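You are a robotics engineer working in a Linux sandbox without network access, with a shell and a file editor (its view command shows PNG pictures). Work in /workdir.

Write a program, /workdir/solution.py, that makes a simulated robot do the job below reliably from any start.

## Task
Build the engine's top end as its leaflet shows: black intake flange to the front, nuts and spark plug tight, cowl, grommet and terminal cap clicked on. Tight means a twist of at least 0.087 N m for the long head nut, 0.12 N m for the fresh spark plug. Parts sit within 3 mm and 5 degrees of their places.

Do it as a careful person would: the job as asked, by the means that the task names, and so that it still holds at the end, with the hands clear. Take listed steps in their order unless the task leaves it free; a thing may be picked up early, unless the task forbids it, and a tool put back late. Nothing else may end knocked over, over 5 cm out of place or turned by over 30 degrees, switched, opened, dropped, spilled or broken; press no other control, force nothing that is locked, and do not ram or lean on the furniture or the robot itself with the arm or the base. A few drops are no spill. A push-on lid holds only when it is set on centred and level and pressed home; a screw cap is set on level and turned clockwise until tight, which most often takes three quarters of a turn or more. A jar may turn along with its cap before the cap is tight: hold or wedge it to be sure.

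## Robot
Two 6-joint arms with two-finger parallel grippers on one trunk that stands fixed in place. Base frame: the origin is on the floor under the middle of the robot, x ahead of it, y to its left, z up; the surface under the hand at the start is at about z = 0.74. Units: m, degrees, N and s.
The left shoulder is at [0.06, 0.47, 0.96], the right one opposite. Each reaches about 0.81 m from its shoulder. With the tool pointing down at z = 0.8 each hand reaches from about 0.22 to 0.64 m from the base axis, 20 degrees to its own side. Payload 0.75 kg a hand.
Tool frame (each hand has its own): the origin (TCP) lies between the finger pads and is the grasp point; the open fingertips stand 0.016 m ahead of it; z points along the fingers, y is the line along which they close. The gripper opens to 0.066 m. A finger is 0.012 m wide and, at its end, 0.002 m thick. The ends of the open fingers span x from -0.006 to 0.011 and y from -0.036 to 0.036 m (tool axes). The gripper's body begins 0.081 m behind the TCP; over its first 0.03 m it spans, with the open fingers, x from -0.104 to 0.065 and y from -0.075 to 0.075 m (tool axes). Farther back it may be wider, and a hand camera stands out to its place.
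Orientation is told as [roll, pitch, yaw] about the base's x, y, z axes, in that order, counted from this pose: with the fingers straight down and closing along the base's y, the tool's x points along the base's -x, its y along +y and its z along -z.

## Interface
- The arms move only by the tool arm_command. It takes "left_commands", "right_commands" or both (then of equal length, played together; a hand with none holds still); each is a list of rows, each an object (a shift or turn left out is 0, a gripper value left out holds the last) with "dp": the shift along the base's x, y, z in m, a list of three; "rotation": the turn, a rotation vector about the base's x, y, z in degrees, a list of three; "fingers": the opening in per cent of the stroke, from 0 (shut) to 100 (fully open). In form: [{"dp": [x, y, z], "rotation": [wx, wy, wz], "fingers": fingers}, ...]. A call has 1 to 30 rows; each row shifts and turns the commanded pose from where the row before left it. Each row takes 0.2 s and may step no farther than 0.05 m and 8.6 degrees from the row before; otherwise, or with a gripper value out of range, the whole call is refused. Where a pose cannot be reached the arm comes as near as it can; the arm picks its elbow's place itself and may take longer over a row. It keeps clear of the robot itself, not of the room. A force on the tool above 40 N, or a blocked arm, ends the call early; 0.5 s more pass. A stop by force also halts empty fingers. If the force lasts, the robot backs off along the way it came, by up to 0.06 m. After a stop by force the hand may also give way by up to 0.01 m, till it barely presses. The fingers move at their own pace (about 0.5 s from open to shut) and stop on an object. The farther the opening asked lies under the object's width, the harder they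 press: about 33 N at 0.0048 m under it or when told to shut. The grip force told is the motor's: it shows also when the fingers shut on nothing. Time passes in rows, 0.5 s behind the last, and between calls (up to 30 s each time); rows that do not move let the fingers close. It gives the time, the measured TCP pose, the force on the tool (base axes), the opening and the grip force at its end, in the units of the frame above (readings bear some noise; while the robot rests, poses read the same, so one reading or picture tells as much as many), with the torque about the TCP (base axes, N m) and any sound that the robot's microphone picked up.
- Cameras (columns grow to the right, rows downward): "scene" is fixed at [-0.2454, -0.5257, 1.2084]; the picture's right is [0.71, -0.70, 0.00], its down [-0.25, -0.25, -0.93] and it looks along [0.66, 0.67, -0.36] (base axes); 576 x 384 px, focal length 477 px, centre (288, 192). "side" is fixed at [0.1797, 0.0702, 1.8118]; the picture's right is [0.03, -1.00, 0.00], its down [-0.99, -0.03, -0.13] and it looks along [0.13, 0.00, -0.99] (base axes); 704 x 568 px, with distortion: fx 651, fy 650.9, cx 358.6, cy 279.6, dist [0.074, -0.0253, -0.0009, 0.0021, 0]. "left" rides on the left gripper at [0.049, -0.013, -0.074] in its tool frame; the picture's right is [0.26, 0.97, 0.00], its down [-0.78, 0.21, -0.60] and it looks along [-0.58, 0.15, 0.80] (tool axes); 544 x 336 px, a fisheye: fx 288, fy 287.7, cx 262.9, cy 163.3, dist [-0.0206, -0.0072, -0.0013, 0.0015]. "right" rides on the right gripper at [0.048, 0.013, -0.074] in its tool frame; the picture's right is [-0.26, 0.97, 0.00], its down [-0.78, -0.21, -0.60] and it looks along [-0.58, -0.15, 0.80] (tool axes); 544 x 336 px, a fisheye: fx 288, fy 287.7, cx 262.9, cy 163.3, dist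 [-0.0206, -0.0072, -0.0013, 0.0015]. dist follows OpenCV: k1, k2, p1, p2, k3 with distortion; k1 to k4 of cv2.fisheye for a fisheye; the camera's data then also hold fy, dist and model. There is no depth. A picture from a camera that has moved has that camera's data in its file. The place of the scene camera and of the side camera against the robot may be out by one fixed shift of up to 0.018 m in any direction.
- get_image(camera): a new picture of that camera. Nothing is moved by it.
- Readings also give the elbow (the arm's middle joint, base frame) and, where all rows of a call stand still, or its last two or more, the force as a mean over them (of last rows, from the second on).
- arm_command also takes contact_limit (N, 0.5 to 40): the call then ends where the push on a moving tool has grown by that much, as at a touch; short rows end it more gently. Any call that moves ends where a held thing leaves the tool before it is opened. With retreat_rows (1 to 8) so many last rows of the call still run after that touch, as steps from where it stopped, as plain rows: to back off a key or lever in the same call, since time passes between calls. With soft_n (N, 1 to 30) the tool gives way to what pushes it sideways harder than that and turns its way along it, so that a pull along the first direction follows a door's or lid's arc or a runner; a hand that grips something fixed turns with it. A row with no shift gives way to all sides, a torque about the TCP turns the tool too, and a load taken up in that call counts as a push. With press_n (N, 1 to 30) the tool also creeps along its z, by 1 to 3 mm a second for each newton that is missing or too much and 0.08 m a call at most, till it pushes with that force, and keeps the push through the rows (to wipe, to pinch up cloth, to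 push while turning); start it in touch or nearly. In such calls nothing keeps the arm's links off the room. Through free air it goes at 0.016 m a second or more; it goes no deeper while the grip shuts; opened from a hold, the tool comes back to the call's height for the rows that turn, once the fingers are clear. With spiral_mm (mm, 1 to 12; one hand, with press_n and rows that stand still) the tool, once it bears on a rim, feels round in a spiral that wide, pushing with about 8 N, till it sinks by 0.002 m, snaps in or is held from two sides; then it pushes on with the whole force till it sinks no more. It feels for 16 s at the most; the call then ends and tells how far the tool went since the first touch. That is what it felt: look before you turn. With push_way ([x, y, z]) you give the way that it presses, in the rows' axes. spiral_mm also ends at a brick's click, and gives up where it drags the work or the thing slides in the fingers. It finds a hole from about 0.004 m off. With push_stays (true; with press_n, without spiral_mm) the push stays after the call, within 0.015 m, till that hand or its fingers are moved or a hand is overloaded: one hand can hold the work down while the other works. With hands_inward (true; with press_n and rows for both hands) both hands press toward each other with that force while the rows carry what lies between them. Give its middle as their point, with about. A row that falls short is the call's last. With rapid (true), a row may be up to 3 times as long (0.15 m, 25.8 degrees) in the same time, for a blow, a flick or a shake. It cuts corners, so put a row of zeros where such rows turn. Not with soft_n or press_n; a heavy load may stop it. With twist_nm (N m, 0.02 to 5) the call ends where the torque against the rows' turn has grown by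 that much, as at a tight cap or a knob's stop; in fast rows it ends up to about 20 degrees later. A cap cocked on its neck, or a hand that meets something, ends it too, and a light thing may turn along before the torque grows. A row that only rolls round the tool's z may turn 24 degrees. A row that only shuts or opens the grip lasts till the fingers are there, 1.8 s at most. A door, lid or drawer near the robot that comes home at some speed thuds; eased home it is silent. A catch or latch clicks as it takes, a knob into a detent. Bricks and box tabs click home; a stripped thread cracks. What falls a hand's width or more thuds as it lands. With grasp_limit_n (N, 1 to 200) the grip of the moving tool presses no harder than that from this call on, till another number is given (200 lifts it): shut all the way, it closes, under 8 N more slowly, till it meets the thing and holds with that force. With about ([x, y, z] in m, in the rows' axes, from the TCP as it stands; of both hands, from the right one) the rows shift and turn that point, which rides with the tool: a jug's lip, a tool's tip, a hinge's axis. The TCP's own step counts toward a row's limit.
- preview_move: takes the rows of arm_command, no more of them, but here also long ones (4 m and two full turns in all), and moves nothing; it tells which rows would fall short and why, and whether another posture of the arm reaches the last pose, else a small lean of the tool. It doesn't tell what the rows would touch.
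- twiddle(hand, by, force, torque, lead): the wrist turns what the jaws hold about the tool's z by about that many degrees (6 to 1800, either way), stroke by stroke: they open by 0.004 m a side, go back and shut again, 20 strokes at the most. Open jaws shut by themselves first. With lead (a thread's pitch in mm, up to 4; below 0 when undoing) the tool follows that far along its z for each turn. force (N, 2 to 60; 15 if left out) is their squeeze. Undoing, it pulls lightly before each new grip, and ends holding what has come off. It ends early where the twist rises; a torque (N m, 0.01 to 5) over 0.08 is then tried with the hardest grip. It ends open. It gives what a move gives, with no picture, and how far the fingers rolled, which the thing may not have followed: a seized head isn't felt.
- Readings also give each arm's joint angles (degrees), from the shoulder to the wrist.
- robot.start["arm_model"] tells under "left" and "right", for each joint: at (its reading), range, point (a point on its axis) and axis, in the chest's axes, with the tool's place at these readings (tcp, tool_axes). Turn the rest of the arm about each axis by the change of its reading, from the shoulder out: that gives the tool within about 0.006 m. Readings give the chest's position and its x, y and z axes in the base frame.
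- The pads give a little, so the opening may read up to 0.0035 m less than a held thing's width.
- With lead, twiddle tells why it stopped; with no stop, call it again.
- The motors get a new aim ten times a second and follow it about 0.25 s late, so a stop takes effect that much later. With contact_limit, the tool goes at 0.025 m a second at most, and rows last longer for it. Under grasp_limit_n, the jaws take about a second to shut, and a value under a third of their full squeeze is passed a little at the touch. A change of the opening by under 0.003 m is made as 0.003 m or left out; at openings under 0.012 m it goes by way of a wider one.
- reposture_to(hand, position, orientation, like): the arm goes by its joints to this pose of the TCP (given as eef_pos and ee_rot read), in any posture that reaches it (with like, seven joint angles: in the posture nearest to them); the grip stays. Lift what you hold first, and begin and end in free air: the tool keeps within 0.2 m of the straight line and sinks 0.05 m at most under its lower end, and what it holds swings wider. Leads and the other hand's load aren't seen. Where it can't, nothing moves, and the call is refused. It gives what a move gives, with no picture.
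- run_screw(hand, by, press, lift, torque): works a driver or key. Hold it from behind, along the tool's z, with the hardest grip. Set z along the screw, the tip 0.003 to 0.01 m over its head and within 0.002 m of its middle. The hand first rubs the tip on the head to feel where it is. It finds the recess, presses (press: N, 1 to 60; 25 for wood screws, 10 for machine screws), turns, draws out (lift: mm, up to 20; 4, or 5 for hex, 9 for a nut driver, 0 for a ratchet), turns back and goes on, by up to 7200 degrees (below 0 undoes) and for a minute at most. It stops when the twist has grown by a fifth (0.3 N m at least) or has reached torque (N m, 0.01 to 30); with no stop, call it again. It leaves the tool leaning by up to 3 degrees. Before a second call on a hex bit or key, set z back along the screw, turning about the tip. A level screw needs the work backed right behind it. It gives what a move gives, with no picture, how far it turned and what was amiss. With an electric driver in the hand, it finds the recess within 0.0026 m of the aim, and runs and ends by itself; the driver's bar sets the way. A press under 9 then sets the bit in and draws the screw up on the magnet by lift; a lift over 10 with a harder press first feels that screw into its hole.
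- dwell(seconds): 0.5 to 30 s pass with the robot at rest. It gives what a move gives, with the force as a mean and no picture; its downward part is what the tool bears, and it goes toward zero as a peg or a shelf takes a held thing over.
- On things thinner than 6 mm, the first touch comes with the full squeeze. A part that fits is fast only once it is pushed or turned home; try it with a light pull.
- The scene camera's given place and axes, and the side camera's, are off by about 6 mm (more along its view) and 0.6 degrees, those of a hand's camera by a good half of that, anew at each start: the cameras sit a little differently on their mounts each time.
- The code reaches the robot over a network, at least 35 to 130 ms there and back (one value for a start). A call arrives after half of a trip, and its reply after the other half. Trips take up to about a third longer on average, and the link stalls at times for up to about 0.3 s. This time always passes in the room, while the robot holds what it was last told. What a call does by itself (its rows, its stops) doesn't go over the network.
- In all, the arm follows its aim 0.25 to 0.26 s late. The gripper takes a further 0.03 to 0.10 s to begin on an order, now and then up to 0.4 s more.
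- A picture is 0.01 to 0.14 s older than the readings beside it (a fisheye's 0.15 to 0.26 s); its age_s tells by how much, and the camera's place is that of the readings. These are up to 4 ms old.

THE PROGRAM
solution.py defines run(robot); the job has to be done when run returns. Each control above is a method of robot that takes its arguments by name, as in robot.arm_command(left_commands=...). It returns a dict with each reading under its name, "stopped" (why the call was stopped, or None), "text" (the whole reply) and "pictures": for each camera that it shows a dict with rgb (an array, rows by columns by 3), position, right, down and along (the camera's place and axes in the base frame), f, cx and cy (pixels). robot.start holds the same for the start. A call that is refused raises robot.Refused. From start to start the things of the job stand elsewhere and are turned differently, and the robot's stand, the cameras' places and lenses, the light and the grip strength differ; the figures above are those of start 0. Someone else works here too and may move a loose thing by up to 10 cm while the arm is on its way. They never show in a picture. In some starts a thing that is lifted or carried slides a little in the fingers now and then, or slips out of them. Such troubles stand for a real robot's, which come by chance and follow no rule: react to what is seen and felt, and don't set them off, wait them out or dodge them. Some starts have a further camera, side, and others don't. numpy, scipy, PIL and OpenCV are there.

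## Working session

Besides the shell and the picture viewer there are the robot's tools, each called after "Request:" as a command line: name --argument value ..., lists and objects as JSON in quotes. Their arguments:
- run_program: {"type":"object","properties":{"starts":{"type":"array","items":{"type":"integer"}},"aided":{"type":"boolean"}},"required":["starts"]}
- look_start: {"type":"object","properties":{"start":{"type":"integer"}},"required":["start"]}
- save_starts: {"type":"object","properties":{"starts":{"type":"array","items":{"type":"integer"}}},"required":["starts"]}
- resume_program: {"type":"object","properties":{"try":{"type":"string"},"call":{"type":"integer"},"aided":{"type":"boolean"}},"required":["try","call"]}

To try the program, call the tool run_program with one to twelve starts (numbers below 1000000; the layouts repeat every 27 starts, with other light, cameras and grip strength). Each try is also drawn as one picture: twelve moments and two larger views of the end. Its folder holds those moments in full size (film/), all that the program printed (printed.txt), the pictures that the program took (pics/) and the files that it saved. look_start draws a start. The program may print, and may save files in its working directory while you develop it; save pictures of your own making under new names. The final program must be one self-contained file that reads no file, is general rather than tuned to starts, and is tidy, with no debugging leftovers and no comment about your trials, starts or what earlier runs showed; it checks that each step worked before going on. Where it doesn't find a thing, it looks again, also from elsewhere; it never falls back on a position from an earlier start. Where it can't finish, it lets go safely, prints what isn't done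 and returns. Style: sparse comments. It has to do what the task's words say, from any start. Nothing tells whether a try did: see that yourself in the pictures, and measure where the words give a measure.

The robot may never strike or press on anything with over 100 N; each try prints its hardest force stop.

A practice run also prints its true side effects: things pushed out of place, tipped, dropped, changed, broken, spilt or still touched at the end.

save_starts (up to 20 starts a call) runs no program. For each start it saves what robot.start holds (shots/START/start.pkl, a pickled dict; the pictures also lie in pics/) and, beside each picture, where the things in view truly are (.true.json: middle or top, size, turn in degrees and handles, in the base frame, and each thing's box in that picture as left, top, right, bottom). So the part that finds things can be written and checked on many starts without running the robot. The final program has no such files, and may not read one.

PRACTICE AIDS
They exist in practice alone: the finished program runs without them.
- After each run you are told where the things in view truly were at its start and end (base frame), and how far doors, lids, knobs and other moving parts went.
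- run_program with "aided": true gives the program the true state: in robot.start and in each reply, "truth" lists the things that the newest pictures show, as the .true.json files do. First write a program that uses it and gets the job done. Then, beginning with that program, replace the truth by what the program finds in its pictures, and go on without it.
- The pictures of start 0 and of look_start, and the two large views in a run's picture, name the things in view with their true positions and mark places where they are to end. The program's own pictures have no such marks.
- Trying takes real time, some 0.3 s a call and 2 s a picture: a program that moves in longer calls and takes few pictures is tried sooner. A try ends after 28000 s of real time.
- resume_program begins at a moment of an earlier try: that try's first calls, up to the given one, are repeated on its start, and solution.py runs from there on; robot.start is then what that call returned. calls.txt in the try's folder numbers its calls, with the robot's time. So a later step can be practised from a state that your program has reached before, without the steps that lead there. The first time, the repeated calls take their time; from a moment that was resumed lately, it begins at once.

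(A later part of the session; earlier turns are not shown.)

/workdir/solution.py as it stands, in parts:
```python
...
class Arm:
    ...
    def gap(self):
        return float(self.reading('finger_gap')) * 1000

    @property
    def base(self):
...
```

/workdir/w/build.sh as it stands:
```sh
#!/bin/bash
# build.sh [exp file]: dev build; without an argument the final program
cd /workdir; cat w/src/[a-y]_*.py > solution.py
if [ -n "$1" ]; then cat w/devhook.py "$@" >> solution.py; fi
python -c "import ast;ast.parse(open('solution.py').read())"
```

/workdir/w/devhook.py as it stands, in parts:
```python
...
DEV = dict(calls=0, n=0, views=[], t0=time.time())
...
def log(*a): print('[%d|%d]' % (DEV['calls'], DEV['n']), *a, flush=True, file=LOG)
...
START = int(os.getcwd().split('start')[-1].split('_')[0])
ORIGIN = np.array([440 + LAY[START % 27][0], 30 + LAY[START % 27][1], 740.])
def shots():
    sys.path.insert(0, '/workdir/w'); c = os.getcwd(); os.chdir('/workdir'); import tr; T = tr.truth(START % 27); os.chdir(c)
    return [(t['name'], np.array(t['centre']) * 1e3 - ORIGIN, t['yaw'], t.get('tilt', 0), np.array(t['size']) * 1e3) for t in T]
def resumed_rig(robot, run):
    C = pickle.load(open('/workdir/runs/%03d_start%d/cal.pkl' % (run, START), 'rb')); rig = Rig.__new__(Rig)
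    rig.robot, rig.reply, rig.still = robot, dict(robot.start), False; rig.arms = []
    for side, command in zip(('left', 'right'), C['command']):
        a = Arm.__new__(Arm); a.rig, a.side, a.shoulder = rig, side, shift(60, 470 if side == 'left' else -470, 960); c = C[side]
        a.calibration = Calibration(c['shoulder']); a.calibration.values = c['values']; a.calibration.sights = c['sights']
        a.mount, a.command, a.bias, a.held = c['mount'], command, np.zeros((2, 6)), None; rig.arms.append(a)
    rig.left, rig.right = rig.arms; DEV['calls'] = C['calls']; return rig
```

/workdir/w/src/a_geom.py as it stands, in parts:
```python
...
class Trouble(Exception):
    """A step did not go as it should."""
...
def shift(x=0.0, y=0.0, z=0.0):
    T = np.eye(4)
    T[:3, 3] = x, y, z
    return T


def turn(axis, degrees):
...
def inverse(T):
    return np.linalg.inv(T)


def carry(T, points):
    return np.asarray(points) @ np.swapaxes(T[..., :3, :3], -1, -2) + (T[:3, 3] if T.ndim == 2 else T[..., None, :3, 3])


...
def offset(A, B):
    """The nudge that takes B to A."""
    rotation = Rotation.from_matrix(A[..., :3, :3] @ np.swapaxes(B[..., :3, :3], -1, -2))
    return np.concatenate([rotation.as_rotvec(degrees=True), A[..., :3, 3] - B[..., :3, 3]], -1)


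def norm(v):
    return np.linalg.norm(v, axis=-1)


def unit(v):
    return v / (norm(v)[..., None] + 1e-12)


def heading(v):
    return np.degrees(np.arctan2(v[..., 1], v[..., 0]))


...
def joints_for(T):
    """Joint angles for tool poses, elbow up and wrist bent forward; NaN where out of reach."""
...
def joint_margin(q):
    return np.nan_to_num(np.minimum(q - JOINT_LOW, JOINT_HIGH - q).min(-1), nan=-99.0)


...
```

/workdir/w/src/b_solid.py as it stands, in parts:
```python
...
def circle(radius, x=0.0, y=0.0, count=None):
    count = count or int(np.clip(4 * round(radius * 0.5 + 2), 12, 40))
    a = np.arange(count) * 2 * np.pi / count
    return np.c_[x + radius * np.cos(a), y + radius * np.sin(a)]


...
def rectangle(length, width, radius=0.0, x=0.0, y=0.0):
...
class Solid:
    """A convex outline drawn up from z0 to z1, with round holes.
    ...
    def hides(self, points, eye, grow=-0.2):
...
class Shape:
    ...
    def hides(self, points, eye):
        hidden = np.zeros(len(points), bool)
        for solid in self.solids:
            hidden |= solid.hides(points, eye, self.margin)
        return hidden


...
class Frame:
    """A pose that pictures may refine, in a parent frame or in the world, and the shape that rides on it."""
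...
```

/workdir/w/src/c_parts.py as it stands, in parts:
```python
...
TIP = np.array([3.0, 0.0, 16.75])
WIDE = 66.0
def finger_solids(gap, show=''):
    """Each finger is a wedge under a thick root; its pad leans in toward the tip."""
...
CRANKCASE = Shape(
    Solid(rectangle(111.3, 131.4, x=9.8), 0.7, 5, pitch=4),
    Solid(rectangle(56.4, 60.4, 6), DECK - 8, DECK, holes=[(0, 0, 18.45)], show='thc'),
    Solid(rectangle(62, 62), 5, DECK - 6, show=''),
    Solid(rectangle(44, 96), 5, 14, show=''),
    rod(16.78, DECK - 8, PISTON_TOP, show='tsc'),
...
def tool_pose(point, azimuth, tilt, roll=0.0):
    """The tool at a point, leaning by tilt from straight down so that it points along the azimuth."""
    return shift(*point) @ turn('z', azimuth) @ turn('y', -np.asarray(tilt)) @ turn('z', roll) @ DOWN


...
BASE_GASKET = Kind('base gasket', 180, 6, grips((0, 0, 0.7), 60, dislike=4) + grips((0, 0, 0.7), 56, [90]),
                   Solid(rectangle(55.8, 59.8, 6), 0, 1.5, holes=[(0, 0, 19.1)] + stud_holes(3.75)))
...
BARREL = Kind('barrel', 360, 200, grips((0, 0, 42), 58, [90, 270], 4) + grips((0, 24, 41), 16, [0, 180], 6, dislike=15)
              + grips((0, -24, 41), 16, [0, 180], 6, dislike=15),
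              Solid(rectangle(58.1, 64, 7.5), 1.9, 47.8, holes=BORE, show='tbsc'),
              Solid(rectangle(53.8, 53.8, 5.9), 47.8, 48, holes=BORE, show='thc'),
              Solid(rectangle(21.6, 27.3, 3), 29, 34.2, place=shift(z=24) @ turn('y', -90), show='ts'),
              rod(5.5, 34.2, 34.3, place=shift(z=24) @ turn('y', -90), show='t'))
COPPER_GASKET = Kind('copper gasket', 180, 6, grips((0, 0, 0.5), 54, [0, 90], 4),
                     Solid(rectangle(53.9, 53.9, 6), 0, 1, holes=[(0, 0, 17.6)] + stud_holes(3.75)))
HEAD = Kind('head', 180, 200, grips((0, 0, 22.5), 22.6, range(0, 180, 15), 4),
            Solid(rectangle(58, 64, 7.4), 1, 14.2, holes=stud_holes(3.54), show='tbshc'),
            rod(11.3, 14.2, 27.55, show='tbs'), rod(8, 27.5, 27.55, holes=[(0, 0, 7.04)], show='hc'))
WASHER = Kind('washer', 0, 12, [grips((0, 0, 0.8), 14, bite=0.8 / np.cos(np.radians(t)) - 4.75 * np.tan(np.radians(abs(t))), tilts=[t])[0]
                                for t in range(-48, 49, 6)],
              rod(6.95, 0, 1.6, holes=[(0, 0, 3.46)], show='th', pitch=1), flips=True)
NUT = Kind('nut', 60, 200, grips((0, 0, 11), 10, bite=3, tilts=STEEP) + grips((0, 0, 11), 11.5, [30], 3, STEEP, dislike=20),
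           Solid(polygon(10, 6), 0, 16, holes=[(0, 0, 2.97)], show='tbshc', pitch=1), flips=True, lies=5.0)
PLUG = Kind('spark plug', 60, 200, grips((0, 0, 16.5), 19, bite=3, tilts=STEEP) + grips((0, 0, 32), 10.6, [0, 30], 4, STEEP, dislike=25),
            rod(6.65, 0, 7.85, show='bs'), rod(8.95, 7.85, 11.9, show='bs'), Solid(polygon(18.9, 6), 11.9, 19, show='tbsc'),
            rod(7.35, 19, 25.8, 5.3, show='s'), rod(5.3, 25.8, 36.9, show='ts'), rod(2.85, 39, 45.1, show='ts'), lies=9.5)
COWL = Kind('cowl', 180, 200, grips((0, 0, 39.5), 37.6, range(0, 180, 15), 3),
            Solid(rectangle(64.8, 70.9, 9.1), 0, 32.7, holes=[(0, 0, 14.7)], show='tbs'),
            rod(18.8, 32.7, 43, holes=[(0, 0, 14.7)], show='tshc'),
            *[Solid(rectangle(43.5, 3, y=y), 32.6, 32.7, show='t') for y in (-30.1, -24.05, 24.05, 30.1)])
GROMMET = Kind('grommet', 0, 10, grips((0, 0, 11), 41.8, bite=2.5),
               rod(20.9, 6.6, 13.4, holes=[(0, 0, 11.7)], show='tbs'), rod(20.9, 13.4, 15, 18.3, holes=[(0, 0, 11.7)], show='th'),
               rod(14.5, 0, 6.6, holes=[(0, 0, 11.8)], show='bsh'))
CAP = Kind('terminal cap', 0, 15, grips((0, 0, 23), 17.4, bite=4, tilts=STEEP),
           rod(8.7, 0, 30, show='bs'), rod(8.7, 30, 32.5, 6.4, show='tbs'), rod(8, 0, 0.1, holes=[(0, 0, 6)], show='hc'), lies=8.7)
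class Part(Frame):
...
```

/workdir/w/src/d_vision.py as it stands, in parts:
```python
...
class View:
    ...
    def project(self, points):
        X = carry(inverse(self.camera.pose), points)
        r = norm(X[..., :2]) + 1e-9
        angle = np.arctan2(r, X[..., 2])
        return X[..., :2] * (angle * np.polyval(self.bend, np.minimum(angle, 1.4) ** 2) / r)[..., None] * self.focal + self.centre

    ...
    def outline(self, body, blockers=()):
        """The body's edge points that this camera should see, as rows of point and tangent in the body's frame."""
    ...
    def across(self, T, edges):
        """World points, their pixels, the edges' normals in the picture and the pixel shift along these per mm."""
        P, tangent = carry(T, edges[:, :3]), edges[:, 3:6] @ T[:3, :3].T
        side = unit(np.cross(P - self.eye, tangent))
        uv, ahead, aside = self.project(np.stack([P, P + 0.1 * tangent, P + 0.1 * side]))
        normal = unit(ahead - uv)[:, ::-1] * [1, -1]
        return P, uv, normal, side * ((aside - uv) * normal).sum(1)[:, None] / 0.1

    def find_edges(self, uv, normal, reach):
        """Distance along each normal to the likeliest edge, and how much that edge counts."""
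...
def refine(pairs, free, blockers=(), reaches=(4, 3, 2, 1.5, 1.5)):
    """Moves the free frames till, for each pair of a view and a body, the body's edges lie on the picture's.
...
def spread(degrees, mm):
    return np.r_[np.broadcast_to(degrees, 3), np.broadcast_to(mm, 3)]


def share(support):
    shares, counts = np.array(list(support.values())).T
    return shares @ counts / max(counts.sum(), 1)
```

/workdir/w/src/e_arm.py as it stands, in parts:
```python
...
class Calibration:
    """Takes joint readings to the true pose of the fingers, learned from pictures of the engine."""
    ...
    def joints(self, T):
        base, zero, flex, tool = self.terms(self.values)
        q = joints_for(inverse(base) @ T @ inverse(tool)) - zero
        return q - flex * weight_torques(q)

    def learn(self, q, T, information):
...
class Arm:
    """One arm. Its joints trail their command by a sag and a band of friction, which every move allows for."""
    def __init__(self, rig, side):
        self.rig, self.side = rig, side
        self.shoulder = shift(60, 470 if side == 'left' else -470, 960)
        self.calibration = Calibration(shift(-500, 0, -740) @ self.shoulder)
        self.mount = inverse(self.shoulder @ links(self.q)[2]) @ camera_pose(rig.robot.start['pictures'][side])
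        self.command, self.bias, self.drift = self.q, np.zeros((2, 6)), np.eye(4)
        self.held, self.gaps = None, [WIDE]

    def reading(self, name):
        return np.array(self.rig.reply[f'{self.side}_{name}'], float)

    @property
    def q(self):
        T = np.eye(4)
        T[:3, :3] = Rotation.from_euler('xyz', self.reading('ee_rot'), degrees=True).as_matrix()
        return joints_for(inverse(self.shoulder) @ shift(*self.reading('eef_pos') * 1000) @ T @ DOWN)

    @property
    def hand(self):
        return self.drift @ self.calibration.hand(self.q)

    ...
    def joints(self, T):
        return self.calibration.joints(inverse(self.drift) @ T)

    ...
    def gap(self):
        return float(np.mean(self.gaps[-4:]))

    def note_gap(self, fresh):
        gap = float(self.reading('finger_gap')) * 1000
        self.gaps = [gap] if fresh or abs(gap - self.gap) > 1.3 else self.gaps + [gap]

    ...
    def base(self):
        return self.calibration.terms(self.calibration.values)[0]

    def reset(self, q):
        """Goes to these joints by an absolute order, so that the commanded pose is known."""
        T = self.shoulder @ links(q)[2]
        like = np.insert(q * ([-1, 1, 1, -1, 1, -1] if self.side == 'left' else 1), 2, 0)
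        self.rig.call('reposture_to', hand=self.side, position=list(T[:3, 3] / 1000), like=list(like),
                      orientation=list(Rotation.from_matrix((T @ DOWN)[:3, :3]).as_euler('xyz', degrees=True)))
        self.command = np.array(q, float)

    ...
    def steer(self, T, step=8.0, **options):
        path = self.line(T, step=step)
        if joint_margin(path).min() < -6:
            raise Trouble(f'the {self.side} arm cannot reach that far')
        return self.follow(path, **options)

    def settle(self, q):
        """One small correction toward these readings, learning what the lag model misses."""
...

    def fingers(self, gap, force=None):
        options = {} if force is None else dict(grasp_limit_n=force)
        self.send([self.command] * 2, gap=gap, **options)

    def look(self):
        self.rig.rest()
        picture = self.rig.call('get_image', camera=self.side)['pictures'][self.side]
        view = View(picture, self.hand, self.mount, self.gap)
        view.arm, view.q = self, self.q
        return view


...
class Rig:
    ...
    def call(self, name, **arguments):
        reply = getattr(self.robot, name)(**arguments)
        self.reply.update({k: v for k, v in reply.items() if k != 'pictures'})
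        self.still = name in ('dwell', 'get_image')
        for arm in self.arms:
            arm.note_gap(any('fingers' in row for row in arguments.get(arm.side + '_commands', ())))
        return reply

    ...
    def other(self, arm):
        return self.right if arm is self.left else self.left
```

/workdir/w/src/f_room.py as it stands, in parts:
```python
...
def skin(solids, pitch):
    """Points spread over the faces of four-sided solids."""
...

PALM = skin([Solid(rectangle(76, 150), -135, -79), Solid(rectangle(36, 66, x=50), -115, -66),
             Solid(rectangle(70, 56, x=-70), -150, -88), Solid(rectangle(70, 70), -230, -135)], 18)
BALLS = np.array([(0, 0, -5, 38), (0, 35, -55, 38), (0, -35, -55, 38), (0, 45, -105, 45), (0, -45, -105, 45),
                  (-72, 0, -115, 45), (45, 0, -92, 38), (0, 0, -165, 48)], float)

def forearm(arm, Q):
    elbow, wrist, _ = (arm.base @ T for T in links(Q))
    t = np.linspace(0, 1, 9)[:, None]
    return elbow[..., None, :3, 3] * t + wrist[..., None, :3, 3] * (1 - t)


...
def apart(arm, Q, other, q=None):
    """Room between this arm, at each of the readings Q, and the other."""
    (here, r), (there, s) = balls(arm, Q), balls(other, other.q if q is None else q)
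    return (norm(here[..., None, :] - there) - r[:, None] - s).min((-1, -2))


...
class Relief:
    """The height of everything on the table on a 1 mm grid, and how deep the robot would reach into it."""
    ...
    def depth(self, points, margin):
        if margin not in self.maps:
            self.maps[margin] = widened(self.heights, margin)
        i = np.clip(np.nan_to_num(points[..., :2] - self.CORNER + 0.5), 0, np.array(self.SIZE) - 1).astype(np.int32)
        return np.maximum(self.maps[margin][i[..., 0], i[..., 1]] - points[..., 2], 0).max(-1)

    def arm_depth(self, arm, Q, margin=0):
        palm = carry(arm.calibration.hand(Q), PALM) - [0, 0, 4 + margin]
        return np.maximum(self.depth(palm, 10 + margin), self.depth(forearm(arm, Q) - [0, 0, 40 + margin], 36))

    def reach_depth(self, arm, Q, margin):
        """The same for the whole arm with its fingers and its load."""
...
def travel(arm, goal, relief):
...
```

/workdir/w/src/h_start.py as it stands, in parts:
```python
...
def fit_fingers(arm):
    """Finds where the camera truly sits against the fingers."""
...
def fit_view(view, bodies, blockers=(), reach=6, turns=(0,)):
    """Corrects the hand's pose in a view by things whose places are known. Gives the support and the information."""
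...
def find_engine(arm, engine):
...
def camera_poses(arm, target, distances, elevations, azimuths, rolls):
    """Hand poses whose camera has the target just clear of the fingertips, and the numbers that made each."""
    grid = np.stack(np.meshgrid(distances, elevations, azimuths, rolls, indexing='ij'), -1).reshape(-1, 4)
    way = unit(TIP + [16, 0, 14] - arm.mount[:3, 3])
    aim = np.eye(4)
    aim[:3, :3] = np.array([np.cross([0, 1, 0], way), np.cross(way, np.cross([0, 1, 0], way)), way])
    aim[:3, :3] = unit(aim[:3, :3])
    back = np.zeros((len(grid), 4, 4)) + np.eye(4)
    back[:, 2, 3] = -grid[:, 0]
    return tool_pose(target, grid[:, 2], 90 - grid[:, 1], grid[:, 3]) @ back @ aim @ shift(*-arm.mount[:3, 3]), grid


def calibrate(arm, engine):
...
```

```bash
cd /workdir; python - <<'EOF'
p='w/src/e_arm.py'; s=open(p).read()
a=s.index("        return float(np.mean(self.gaps"); b=s.index("    @property\n    def base")
s=s[:a]+"        return float(self.reading('finger_gap')) * 1000\n\n"+s[b:]
s=s.replace("""        for arm in self.arms:
            arm.note_gap(any('fingers' in row for row in arguments.get(arm.side + '_commands', ())))
""","").replace("        self.held, self.gaps = None, [WIDE]\n","        self.held = None\n")
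s=s.replace("""    def fingers(self, gap""","""    def home_in(self, T, probes, tolerance, height=1.5, tries=10):
        \"\"\"Settles on T till the probe points, given in the hand's frame, are that near sideways and in height.\"\"\"
        q = self.joints(T)
        if joint_margin(q) < -6:
            raise Trouble(f'the {self.side} arm cannot reach that far')
        for _ in range(tries):
            miss = carry(self.hand, probes) - carry(T, probes)
            if norm(miss[:, :2]).max() < tolerance and abs(miss[:, 2].mean()) < height:
                return True
            self.settle(q)
            tolerance *= 1.05
        return False

    def fingers(self, gap""")
open(p,'w').write(s)
p='w/src/h_start.py'; s=open(p).read()
s=s.replace("TIP + [16, 0, 14] - arm.mount","TIP + [8, 0, 10] - arm.mount")
open(p,'w').write(s)
EOF
cat > w/src/j_bench.py <<'EOF'


# ---------------------------------------------------------------- handling

class Bench:
    """What is known of the table, and the moves that handle its parts."""

    def __init__(self, rig):
        self.rig, self.engine = rig, Frame(np.eye(4), CRANKCASE)
        self.parts, self.fixtures = [], []

    def bodies(self, without=()):
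        return [self.engine] + self.fixtures + [p for p in self.parts if p.parent is None and p not in without]

    def stack(self):
        return [self.engine] + [p for p in self.parts if p.mounted]

    def relief(self, without=()):
        return Relief(self.bodies(without), self.floor())

    def park(self, arm):
        s = 1 if arm.side == 'left' else -1
        q = joints_for(inverse(arm.shoulder) @ tool_pose((330, s * 370, 1040), -s * 20, 3))
        if np.abs(arm.q - q).max() > 3:
            travel(arm, q, self.relief())

    def vantage(self, arm, target, distance, elevation, azimuth, relief=None):
        """Takes the best picture of the target that the arm can, the azimuth counted from its own side."""
        relief = relief or self.relief()
        azimuth += heading(target - arm.base[:3, 3])
        poses, grid = camera_poses(arm, target, distance + np.array([0, 20, 45, 80, 130]), np.arange(20, 91, 5),
                                   azimuth + np.arange(-45, 46, 15), [0])
        Q = arm.calibration.joints(poses)
        cost = norm((grid - [distance, elevation, azimuth, 0]) / [2, 1, 1.5, 1]) + 999 * (joint_margin(Q) < 4)
        best = np.argsort(cost)[:150]
        best = best[cost[best] < 999]
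        if len(best):
            best = best[(relief.reach_depth(arm, Q[best], 8) == 0) & (apart(arm, Q[best], self.rig.other(arm)) > 20)]
        if not len(best):
            return None
        travel(arm, Q[best[0]], relief)
        return arm.look()

    def fit(self, part, views, loose, reach=0):
        """Fits a resting part to the views. Gives the share of its edges that they confirm."""
        blockers = [b for b in self.bodies() if norm(b.pose[:2, 3] - part.pose[:2, 3]) < 130]
        free = {view.hand: (view.hand.local, spread(0.12, 0.5)) for view in views}
        free[part] = part.local, loose
        pairs = [(view, body) for view in views for body in [part] + self.stack() * part.mounted]
        support, _ = refine(dict.fromkeys(pairs), free, blockers, (9, 7, 6, 5)[4 - reach:] + (4, 3, 2, 1.5, 1.5))
        return share({k: v for k, v in support.items() if k[1] is part})

    def examine(self, arm, part):
        """Two close looks at a resting part."""
        relief = self.relief()
        views = [self.vantage(arm, part.middle, 135 + part.kind.radius, elevation, azimuth, relief) for elevation, azimuth in ((55, 40), (80, -20))]
        views = [view for view in views if view]
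        return views, self.fit(part, views, spread(3, 3), reach=4)

    def effort(self, arm, kind, pose, rise, near, far):
        """For each way to hold the kind at this pose: the cost, and the twin of the pose that has it."""
        tools = pose @ kind.twins[:, None] @ kind.tools
        Q = arm.calibration.joints(tools)
        margin = np.minimum(joint_margin(Q), joint_margin(arm.calibration.joints(shift(z=rise) @ tools)))
        cost = np.where((margin > 0) & (tools[..., 2, 2] < 0.2), np.maximum(12 - margin, 0) ** 1.5 * 0.6, np.inf)
        cost += np.maximum(np.abs(Q[..., 3]) - 45, 0) * 0.1 + np.abs(Q[..., 5]) * 0.02
        cost[np.isnan(cost)] = np.inf
        for width in set(kind.widths):
            at = np.isfinite(cost) & (kind.widths == width)
            if at.any():
                points = carry(tools[at], skin(finger_solids(min(width + 7, WIDE)), 4))
                cost[at] += (15 * near.depth(points, 0) + 2 * far.depth(points, 2) + 0.6 * far.depth(points, 6)
                             + 6 * near.arm_depth(arm, Q[at]) + 0.6 * near.arm_depth(arm, Q[at], 10))
        return cost.min(0), cost.argmin(0)

    def pick(self, arm, part, grasp, width, views):
        """Takes a resting part with the tool at grasp, given in the part's frame."""
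        relief, opening = self.relief(), min(width + 8, WIDE)
        arm.fingers(WIDE)
        rise = relief.reach_depth(arm, arm.calibration.joints(part.pose @ grasp), 6)
        rise = max(rise, carry(part.pose, part.shape.corners)[:, 2].max() - carry(part.pose @ grasp, TIP)[2]) + 12
        travel(arm, arm.calibration.joints(shift(z=rise) @ part.pose @ grasp), relief)
        view = arm.look()
        support = self.fit(part, views + [view], spread(2, 1.5))
        arm.drift = view.hand.local @ inverse(arm.calibration.hand(view.q))
        log('last look', support, offset(arm.drift @ arm.hand, arm.hand))
        T = part.pose @ grasp
        arm.fingers(opening)
        arm.steer(shift(z=5) @ T)
        arm.home_in(shift(z=5) @ T, TIP[None], 0.8, tries=5)
        arm.steer(T)
        arm.home_in(T, TIP[None], 1.0, 1.0, tries=4)
        log('at grasp', offset(arm.hand, T))
        arm.fingers(0, part.kind.squeeze)
        log('gap', arm.gap, 'for', width, 'force', arm.reading('grip_force'), offset(arm.hand, T))
        if abs(arm.gap - width + 1.5) > 3.5:
            raise Trouble(f'the {part.kind.name} is not in the fingers')
        part.local = inverse(arm.hand) @ part.pose
        part.local[1, 3] = inverse(grasp)[1, 3]
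        part.parent, arm.held = arm, part
        arm.steer(shift(z=rise + 8) @ T)

    def release(self, arm, opening):
        part = arm.held
        part.local, part.parent, arm.held = part.pose, None, None
        arm.fingers(opening)

    def watch(self, arm, part, poses):
        """Puts the other arm where its camera has a good view of the part as this arm brings it to these poses."""
        watcher, relief = self.rig.other(arm), self.relief()
        target = carry(poses[0], [0, 0, min(part.kind.height / 2, 8)])
        views, grid = camera_poses(watcher, target, [170, 200, 240], np.arange(10, 61, 10),
                                   heading(target - watcher.base[:3, 3]) + np.arange(-60, 61, 15), [-40, 0, 40])
        Q, hand = watcher.calibration.joints(views), poses[0] @ inverse(part.local)
        ok = np.flatnonzero(joint_margin(Q) > 4)
        ok = ok[relief.reach_depth(watcher, Q[ok], 10) == 0]
        for pose in poses:
            ok = ok[apart(watcher, Q[ok], arm, arm.calibration.joints(pose @ inverse(part.local))) > 15]
        if not len(ok):
            return None
        own = unit(target - carry(hand, arm.mount[:3, 3]))
        blockers = [Frame(hand, hand_shape(arm.gap))] + self.stack()
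        points = carry(poses[0], part.shape.edges[::len(part.shape.edges) // 60 + 1, :3])
        cost = {}
        for i in ok:
            eye = carry(views[i], watcher.mount[:3, 3])
            key = tuple(grid[i, :3])
            if key not in cost:
                hidden = np.any([b.shape.hides(carry(inverse(b.pose), points), carry(inverse(b.pose), eye)) for b in blockers], 0)
                cost[key] = 100 * hidden.mean() + 40 * (unit(target - eye) @ own) ** 2 + 0.15 * grid[i, 0] + 0.4 * abs(grid[i, 1] - 28)
        best = min(ok, key=lambda i: cost[tuple(grid[i, :3])] + 0.1 * abs(grid[i, 3]))
        log('watch', grid[best], cost[tuple(grid[best, :3])])
        travel(watcher, Q[best], relief)
        return watcher

    def measure(self, arm, watcher, loose, reach=0):
        """Finds the hand and the held part against the engine. Gives the share of the part's edges that are confirmed."""
        part, own = arm.held, arm.look()
        views = [own] + ([watcher.look()] if watcher else [])
        part.parent, fingers = own.hand, Frame(np.eye(4), hand_shape(own.gap), own.hand)
        free = {view.hand: (view.hand.local, spread(0.25, 0.8)) for view in views}
        free[part] = part.local, loose
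        pairs = [(view, body) for view in views for body in [part] + self.stack()] + [(view, fingers) for view in views[1:]]
        support, H = refine(pairs, free, [fingers], (12, 9, 7, 5)[4 - reach:] + (4, 3, 2, 1.5, 1.5))
        shot(views, [part] + self.stack() + [fingers], part)
        log('measure', [np.round(support[k], 2).tolist() for k in support if k[1] in (part, self.engine, fingers)], 'hand', offset(own.hand.local, free[own.hand][0]),
            'grip', offset(part.local, free[part][0]), 'gap', own.gap)
        part.parent, arm.drift = arm, own.hand.local @ inverse(arm.calibration.hand(own.q))
        for view in views[1:]:
            watcher.drift = view.hand.local @ inverse(watcher.calibration.hand(view.q))
        return share({k: v for k, v in support.items() if k[1] is part})
EOF
python - <<'EOF'
p='/workdir/w/src/f_room.py'; s=open(p).read()
s=s.replace("""PALM = skin([Solid(rectangle(76, 150), -135, -79), Solid(rectangle(36, 66, x=50), -115, -66),
             Solid(rectangle(70, 56, x=-70), -150, -88), Solid(rectangle(70, 70), -230, -135)], 18)
""","""PALM_SOLIDS = [Solid(rectangle(76, 150), -135, -79, show=''), Solid(rectangle(36, 66, x=50), -115, -78, show=''),
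               Solid(rectangle(70, 56, x=-70), -150, -88, show=''), Solid(rectangle(70, 70), -230, -135, show='')]
PALM = skin(PALM_SOLIDS, 18)
""")
s=s.replace("""def forearm(arm""","""def hand_shape(gap):
    return Shape(*finger_solids(gap, 's'), *PALM_SOLIDS)


def forearm(arm""")
open(p,'w').write(s)
p='/workdir/w/devhook.py'; s=open(p).read()
s=s[:s.index("def resumed_rig")]+'''
KINDS = dict(base=BASE_GASKET, barrel=BARREL, copper=COPPER_GASKET, head=HEAD, washer=WASHER, nut=NUT, plug=PLUG, cowl=COWL, grommet=GROMMET, cap=CAP)
def truth_parts():
    out = []
    for n, p, y, t, s in shots():
        k = KINDS[n.split()[0] if 'gasket' in n else n.split()[-1]]
        T = shift(*p) @ turn('z', y + 90) @ turn('y', t if t < 60 else 0) @ shift(x=3 * (k is BARREL), z=-k.height / 2)
        if t >= 60: T = shift(*p) @ turn('z', y) @ turn('y', 90) @ turn('z', 30) @ shift(z=-k.height / 2)
        out.append(Part(k, T))
    return out
def save(bench, tag):
    S = dict(calls=DEV['calls'], arms=[dict(shoulder=a.calibration.shoulder, values=a.calibration.values, sights=a.calibration.sights, mount=a.mount, command=a.command, bias=a.bias, drift=a.drift) for a in bench.rig.arms],
             parts=[(p.kind.name, p.local, p.mounted, p.parent and p.parent.side) for p in bench.parts])
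    pickle.dump(S, open('%s.state' % tag, 'wb')); log('SAVED', tag); print('saved', tag, DEV['calls'])
def load(robot, run, tag):
    S = pickle.load(open('/workdir/runs/%03d_start%d/%s.state' % (run, START, tag), 'rb')); rig = Rig.__new__(Rig)
    rig.robot, rig.reply, rig.still = robot, dict(robot.start), False; rig.arms = []
    for side, c in zip(('left', 'right'), S['arms']):
        a = Arm.__new__(Arm); a.rig, a.side, a.shoulder = rig, side, shift(60, 470 if side == 'left' else -470, 960)
        a.calibration = Calibration(c['shoulder']); a.calibration.values = c['values']; a.calibration.sights = c['sights']
        a.mount, a.command, a.bias, a.drift, a.held = c['mount'], c['command'], c['bias'], c['drift'], None; rig.arms.append(a)
    rig.left, rig.right = rig.arms; DEV['calls'] = S['calls']; b = Bench(rig)
    for n, T, m, h in S['parts']:
        p = Part([k for k in KINDS.values() if k.name == n][0], T); p.mounted = m; b.parts.append(p)
        if h: p.parent = getattr(rig, h); p.parent.held = p
    dev_fixtures(b); return b
def dev_fixtures(b):
    b.fixtures = [Frame(shift(-155, -225), Shape(Solid(rectangle(22, 150), 0, 6), *[Solid(rectangle(22, 7, y=y), 6, 15) for y in (-66, -22, 22, 66)])),
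                  Frame(shift(-25, -150), Shape(Solid(rectangle(32, 32), 0, 15))), Frame(shift(-135, 225), Shape(Solid(rectangle(42, 156), 0, 6, show='')))]
def dev_floor(self):
    floor = np.full(Relief.SIZE, -.5, np.float32); x = np.arange(Relief.SIZE[0]) + Relief.CORNER[0]
    floor += np.clip(2.3 * (x - 150), 0, 270)[:, None]; floor[x < 195 - ORIGIN[0]] = 92; floor[:, 890:] = np.maximum(floor[:, 890:], 45); return floor
if not hasattr(Bench, 'floor'): Bench.floor = dev_floor
def shot(views, bodies, part, tag='o'):
    ims = []
    for v in views:
        c = v.project(part.middle); R = int((part.kind.radius * 1.25 + part.kind.height * .3 + 16) * 288 / norm(part.middle - v.eye)); s = 200 / R
        A = np.array([[-s, 0, 200 + s * c[0]], [0, -s, 200 + s * c[1]]]); a = cv2.warpAffine(np.ascontiguousarray(v.rgb[:, :, ::-1]), A, (400, 400), flags=cv2.INTER_CUBIC); a = ((a / 255.) ** .75 * 255).astype(np.uint8)
        for b in bodies:
            e = v.outline(b, bodies)
            if len(e):
                P, uv, n, _ = v.across(b.pose, e); d, t = v.find_edges(uv, n, 1.5)
                for p, k in zip(uv, (t > .15) & (abs(d) < .8)): cv2.circle(a, tuple(int(x) for x in (A @ np.r_[p, 1]) * 16), 14, ((0, 255, 0) if b is part else (255, 200, 0)) if k else (255, 0, 255), -1, cv2.LINE_AA, 4)
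        cv2.putText(a, str(v.n), (4, 16), 0, .55, (0, 255, 255), 2); cv2.imwrite('%s%04d.jpg' % (tag, v.n), a)
def true_of(name):
    return [(np.round(np.array(t['centre']) * 1e3 - ORIGIN), t['yaw'], t.get('tilt')) for t in DEV['truth'] or [] if name in t['name']]
_call2 = Rig.call
def call2(self, name, **k):
    r = _call2(self, name, **k)
    if r.get('sound') or 'sound' in r.get('text', '').lower() or 'heard' in r.get('text', '').lower(): log('SOUND', {k: v for k, v in r.items() if 'sound' in k}, [l for l in r['text'].split('\\n') if 'sound' in l.lower() or 'heard' in l.lower()])
    return r
Rig.call = call2
'''
open(p,'w').write(s)
EOF
cat > w/x5.py <<'EOF'
def run(robot):
    rig=Rig(robot); b=Bench(rig); b.parts=truth_parts(); dev_fixtures(b)
    for arm in rig.arms:
        s=1 if arm.side=='left' else -1; arm.reset(joints_for(inverse(arm.shoulder)@tool_pose((330,s*370,1040),-s*20,3)))
    for arm in rig.arms:
        log(fit_fingers(arm),find_engine(arm,b.engine),calibrate(arm,b.engine),arm.calibration.values)
        s=1 if arm.side=='left' else -1; R=b.relief(); n=DEV['n']
        for i,xx in enumerate((-160,-30,100)):
            for j,yy in enumerate(((80,210,340) if s>0 else (-40,-150,-260))[::(-1)**i]):
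                v=b.vantage(arm,np.array([xx,yy,0.]),280,85,30*(-1)**(i+j),R)
                if v and len(v.outline(b.engine))>120:
                    sup,H=fit_view(v,[b.engine],reach=8)
                    if sup>.6: arm.calibration.learn(v.q,v.hand.local,H)
        log('survey',n,DEV['n'],arm.calibration.values); b.park(arm)
    save(b,'survey'); log('time',time.time()-DEV['t0'])
EOF
w/build.sh w/x5.py
```

```text
(no output)
```

Request:
run_program --starts '[0,5,17,7]' --aided true

```text
start 0: the program ran to its end; ended at 204 s after 144 calls; force stops 0; side effects: none; picture: runs/016_start0/film.png
truly, at the start (base frame, m): base gasket middle [0.305, 0.3, 0.756], turned -90.0 degrees; cylinder barrel middle [0.309, 0.404, 0.764], turned -166.0 degrees; copper head gasket middle [0.304, 0.21, 0.756], turned -88.0 degrees; cylinder head middle [0.531, 0.213, 0.754], turned 114.0 degrees; head washer middle [0.281, -0.141, 0.747], turned -85.0 degrees; head washer middle [0.285, -0.173, 0.756], turned -90.0 degrees; head washer middle [0.284, -0.205, 0.747], turned -88.0 degrees; head washer middle [0.285, -0.251, 0.751], turned -88.0 degrees; long head nut middle [0.427, -0.07, 0.748], turned -81.0 degrees; long head nut middle [0.264, -0.065, 0.748], turned -127.0 degrees; long head nut middle [0.351, -0.142, 0.748], turned -102.0 degrees; long head nut middle [0.319, -0.155, 0.748], turned -92.0 degrees; fresh spark plug middle [0.415, -0.12, 0.767], turned -90.0 degrees; red cowl middle [0.45, -0.223, 0.761], turned 48.0 degrees; cowl grommet middle [0.507, -0.106, 0.747], turned -97.0 degrees; terminal cap middle [0.56, -0.138, 0.756], turned -68.0 degrees
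truly, at the end (base frame, m): base gasket middle [0.305, 0.3, 0.756], turned -90.0 degrees; cylinder barrel middle [0.309, 0.404, 0.764], turned -166.0 degrees; copper head gasket middle [0.304, 0.21, 0.756], turned -88.0 degrees; cylinder head middle [0.531, 0.213, 0.754], turned 114.0 degrees; head washer middle [0.281, -0.141, 0.747], turned -85.0 degrees; head washer middle [0.285, -0.173, 0.756], turned -90.0 degrees; head washer middle [0.284, -0.205, 0.747], turned -88.0 degrees; head washer middle [0.285, -0.251, 0.751], turned -88.0 degrees; long head nut middle [0.427, -0.07, 0.748], turned -81.0 degrees; long head nut middle [0.264, -0.065, 0.748], turned -127.0 degrees; long head nut middle [0.351, -0.142, 0.748], turned -102.0 degrees; long head nut middle [0.319, -0.155, 0.748], turned -92.0 degrees; fresh spark plug middle [0.415, -0.12, 0.767], turned -90.0 degrees; red cowl middle [0.45, -0.223, 0.761], turned 48.0 degrees; cowl grommet middle [0.507, -0.106, 0.747], turned -97.0 degrees; terminal cap middle [0.56, -0.138, 0.756], turned -68.0 degrees
saved survey 144

start 5: the program ran to its end; ended at 194 s after 144 calls; force stops 0; side effects: none; picture: runs/016_start5/film.png
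truly, at the start (base frame, m): base gasket middle [0.305, 0.25, 0.756], turned -90.0 degrees; cylinder barrel middle [0.423, 0.116, 0.764], turned 26.0 degrees; copper head gasket middle [0.305, 0.16, 0.756], turned -90.0 degrees; cylinder head middle [0.513, 0.237, 0.754], turned 164.0 degrees; head washer middle [0.285, -0.179, 0.756], turned -90.0 degrees; head washer middle [0.285, -0.223, 0.756], turned -90.0 degrees; head washer middle [0.285, -0.267, 0.756], turned -90.0 degrees; head washer middle [0.285, -0.311, 0.756], turned -90.0 degrees; long head nut middle [0.364, -0.19, 0.748], turned -111.0 degrees; long head nut middle [0.374, -0.107, 0.748], turned -95.0 degrees; long head nut middle [0.273, -0.135, 0.748], turned -74.0 degrees; long head nut middle [0.348, -0.254, 0.745], turned 90.0 degrees; fresh spark plug middle [0.415, -0.199, 0.749], turned 177.0 degrees; red cowl middle [0.435, -0.299, 0.761], turned -77.0 degrees; cowl grommet middle [0.548, -0.117, 0.747], turned -99.0 degrees; terminal cap middle [0.485, -0.201, 0.749], turned -111.0 degrees
truly, at the end (base frame, m): base gasket middle [0.305, 0.25, 0.756], turned -90.0 degrees; cylinder barrel middle [0.423, 0.116, 0.764], turned 26.0 degrees; copper head gasket middle [0.305, 0.16, 0.756], turned -90.0 degrees; cylinder head middle [0.513, 0.237, 0.754], turned 164.0 degrees; head washer middle [0.285, -0.179, 0.756], turned -90.0 degrees; head washer middle [0.285, -0.223, 0.756], turned -90.0 degrees; head washer middle [0.285, -0.267, 0.756], turned -90.0 degrees; head washer middle [0.285, -0.311, 0.756], turned -90.0 degrees; long head nut middle [0.364, -0.19, 0.748], turned -111.0 degrees; long head nut middle [0.374, -0.107, 0.748], turned -95.0 degrees; long head nut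 middle [0.273, -0.135, 0.748], turned -74.0 degrees; long head nut middle [0.348, -0.254, 0.745], turned 90.0 degrees; fresh spark plug middle [0.415, -0.199, 0.749], turned 177.0 degrees; red cowl middle [0.435, -0.299, 0.761], turned -77.0 degrees; cowl grommet middle [0.548, -0.117, 0.747], turned -99.0 degrees; terminal cap middle [0.485, -0.201, 0.749], turned -111.0 degrees
saved survey 144

start 17: the program ran to its end; ended at 187 s after 144 calls; force stops 0; side effects: none; picture: runs/016_start17/film.png
truly, at the start (base frame, m): base gasket middle [0.455, 0.3, 0.756], turned -90.0 degrees; cylinder barrel middle [0.676, 0.21, 0.764], turned 133.0 degrees; copper head gasket middle [0.455, 0.21, 0.756], turned -90.0 degrees; cylinder head middle [0.563, 0.304, 0.754], turned -26.0 degrees; head washer middle [0.435, -0.129, 0.756], turned -90.0 degrees; head washer middle [0.434, -0.16, 0.747], turned -101.0 degrees; head washer middle [0.435, -0.217, 0.756], turned -90.0 degrees; head washer middle [0.435, -0.261, 0.756], turned -90.0 degrees; long head nut middle [0.585, -0.073, 0.745], turned 119.0 degrees; long head nut middle [0.397, -0.123, 0.748], turned -95.0 degrees; long head nut middle [0.476, -0.127, 0.748], turned -77.0 degrees; long head nut middle [0.515, -0.207, 0.748], turned -115.0 degrees; fresh spark plug middle [0.556, -0.149, 0.749], turned 162.0 degrees; red cowl middle [0.608, -0.246, 0.761], turned -75.0 degrees; cowl grommet middle [0.641, -0.147, 0.747], turned -88.0 degrees; terminal cap middle [0.681, -0.199, 0.749], turned 169.0 degrees
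truly, at the end (base frame, m): base gasket middle [0.455, 0.3, 0.756], turned -90.0 degrees; cylinder barrel middle [0.676, 0.21, 0.764], turned 133.0 degrees; copper head gasket middle [0.455, 0.21, 0.756], turned -90.0 degrees; cylinder head middle [0.563, 0.304, 0.754], turned -26.0 degrees; head washer middle [0.435, -0.129, 0.756], turned -90.0 degrees; head washer middle [0.434, -0.16, 0.747], turned -101.0 degrees; head washer middle [0.435, -0.217, 0.756], turned -90.0 degrees; head washer middle [0.435, -0.261, 0.756], turned -90.0 degrees; long head nut middle [0.585, -0.073, 0.745], turned 119.0 degrees; long head nut middle [0.397, -0.123, 0.748], turned -95.0 degrees; long head nut middle [0.476, -0.127, 0.748], turned -77.0 degrees; long head nut middle [0.515, -0.207, 0.748], turned -115.0 degrees; fresh spark plug middle [0.556, -0.149, 0.749], turned 162.0 degrees; red cowl middle [0.608, -0.246, 0.761], turned -75.0 degrees; cowl grommet middle [0.641, -0.147, 0.747], turned -88.0 degrees; terminal cap middle [0.681, -0.199, 0.749], turned 169.0 degrees
saved survey 144

start 7: the program ran to its end; ended at 193 s after 144 calls; force stops 0; side effects: none; picture: runs/016_start7/film.png
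truly, at the start (base frame, m): base gasket middle [0.403, 0.196, 0.756], turned -94.0 degrees; cylinder barrel middle [0.596, 0.061, 0.764], turned -140.0 degrees; copper head gasket middle [0.405, 0.11, 0.756], turned -90.0 degrees; cylinder head middle [0.55, 0.219, 0.754], turned 139.0 degrees; head washer middle [0.385, -0.229, 0.756], turned -90.0 degrees; head washer middle [0.382, -0.287, 0.747], turned -90.0 degrees; head washer middle [0.383, -0.326, 0.752], turned -89.0 degrees; head washer middle [0.385, -0.361, 0.756], turned -90.0 degrees; long head nut middle [0.449, -0.215, 0.745], turned -132.0 degrees; long head nut middle [0.344, -0.21, 0.748], turned -87.0 degrees; long head nut middle [0.439, -0.288, 0.748], turned -110.0 degrees; long head nut middle [0.476, -0.258, 0.748], turned -95.0 degrees; fresh spark plug middle [0.515, -0.22, 0.767], turned -90.0 degrees; red cowl middle [0.544, -0.314, 0.761], turned 2.0 degrees; cowl grommet middle [0.631, -0.183, 0.747], turned -55.0 degrees; terminal cap middle [0.672, -0.286, 0.756], turned -55.0 degrees
truly, at the end (base frame, m): base gasket middle [0.403, 0.196, 0.756], turned -94.0 degrees; cylinder barrel middle [0.596, 0.061, 0.764], turned -140.0 degrees; copper head gasket middle [0.405, 0.11, 0.756], turned -90.0 degrees; cylinder head middle [0.55, 0.219, 0.754], turned 139.0 degrees; head washer middle [0.385, -0.229, 0.756], turned -90.0 degrees; head washer middle [0.382, -0.287, 0.747], turned -90.0 degrees; head washer middle [0.383, -0.326, 0.752], turned -89.0 degrees; head washer middle [0.385, -0.361, 0.756], turned -90.0 degrees; long head nut middle [0.449, -0.215, 0.745], turned -132.0 degrees; long head nut middle [0.344, -0.21, 0.748], turned -87.0 degrees; long head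 nut middle [0.439, -0.288, 0.748], turned -110.0 degrees; long head nut middle [0.476, -0.258, 0.748], turned -95.0 degrees; fresh spark plug middle [0.515, -0.22, 0.767], turned -90.0 degrees; red cowl middle [0.544, -0.314, 0.761], turned 2.0 degrees; cowl grommet middle [0.631, -0.183, 0.747], turned -55.0 degrees; terminal cap middle [0.672, -0.286, 0.756], turned -55.0 degrees
saved survey 144
```

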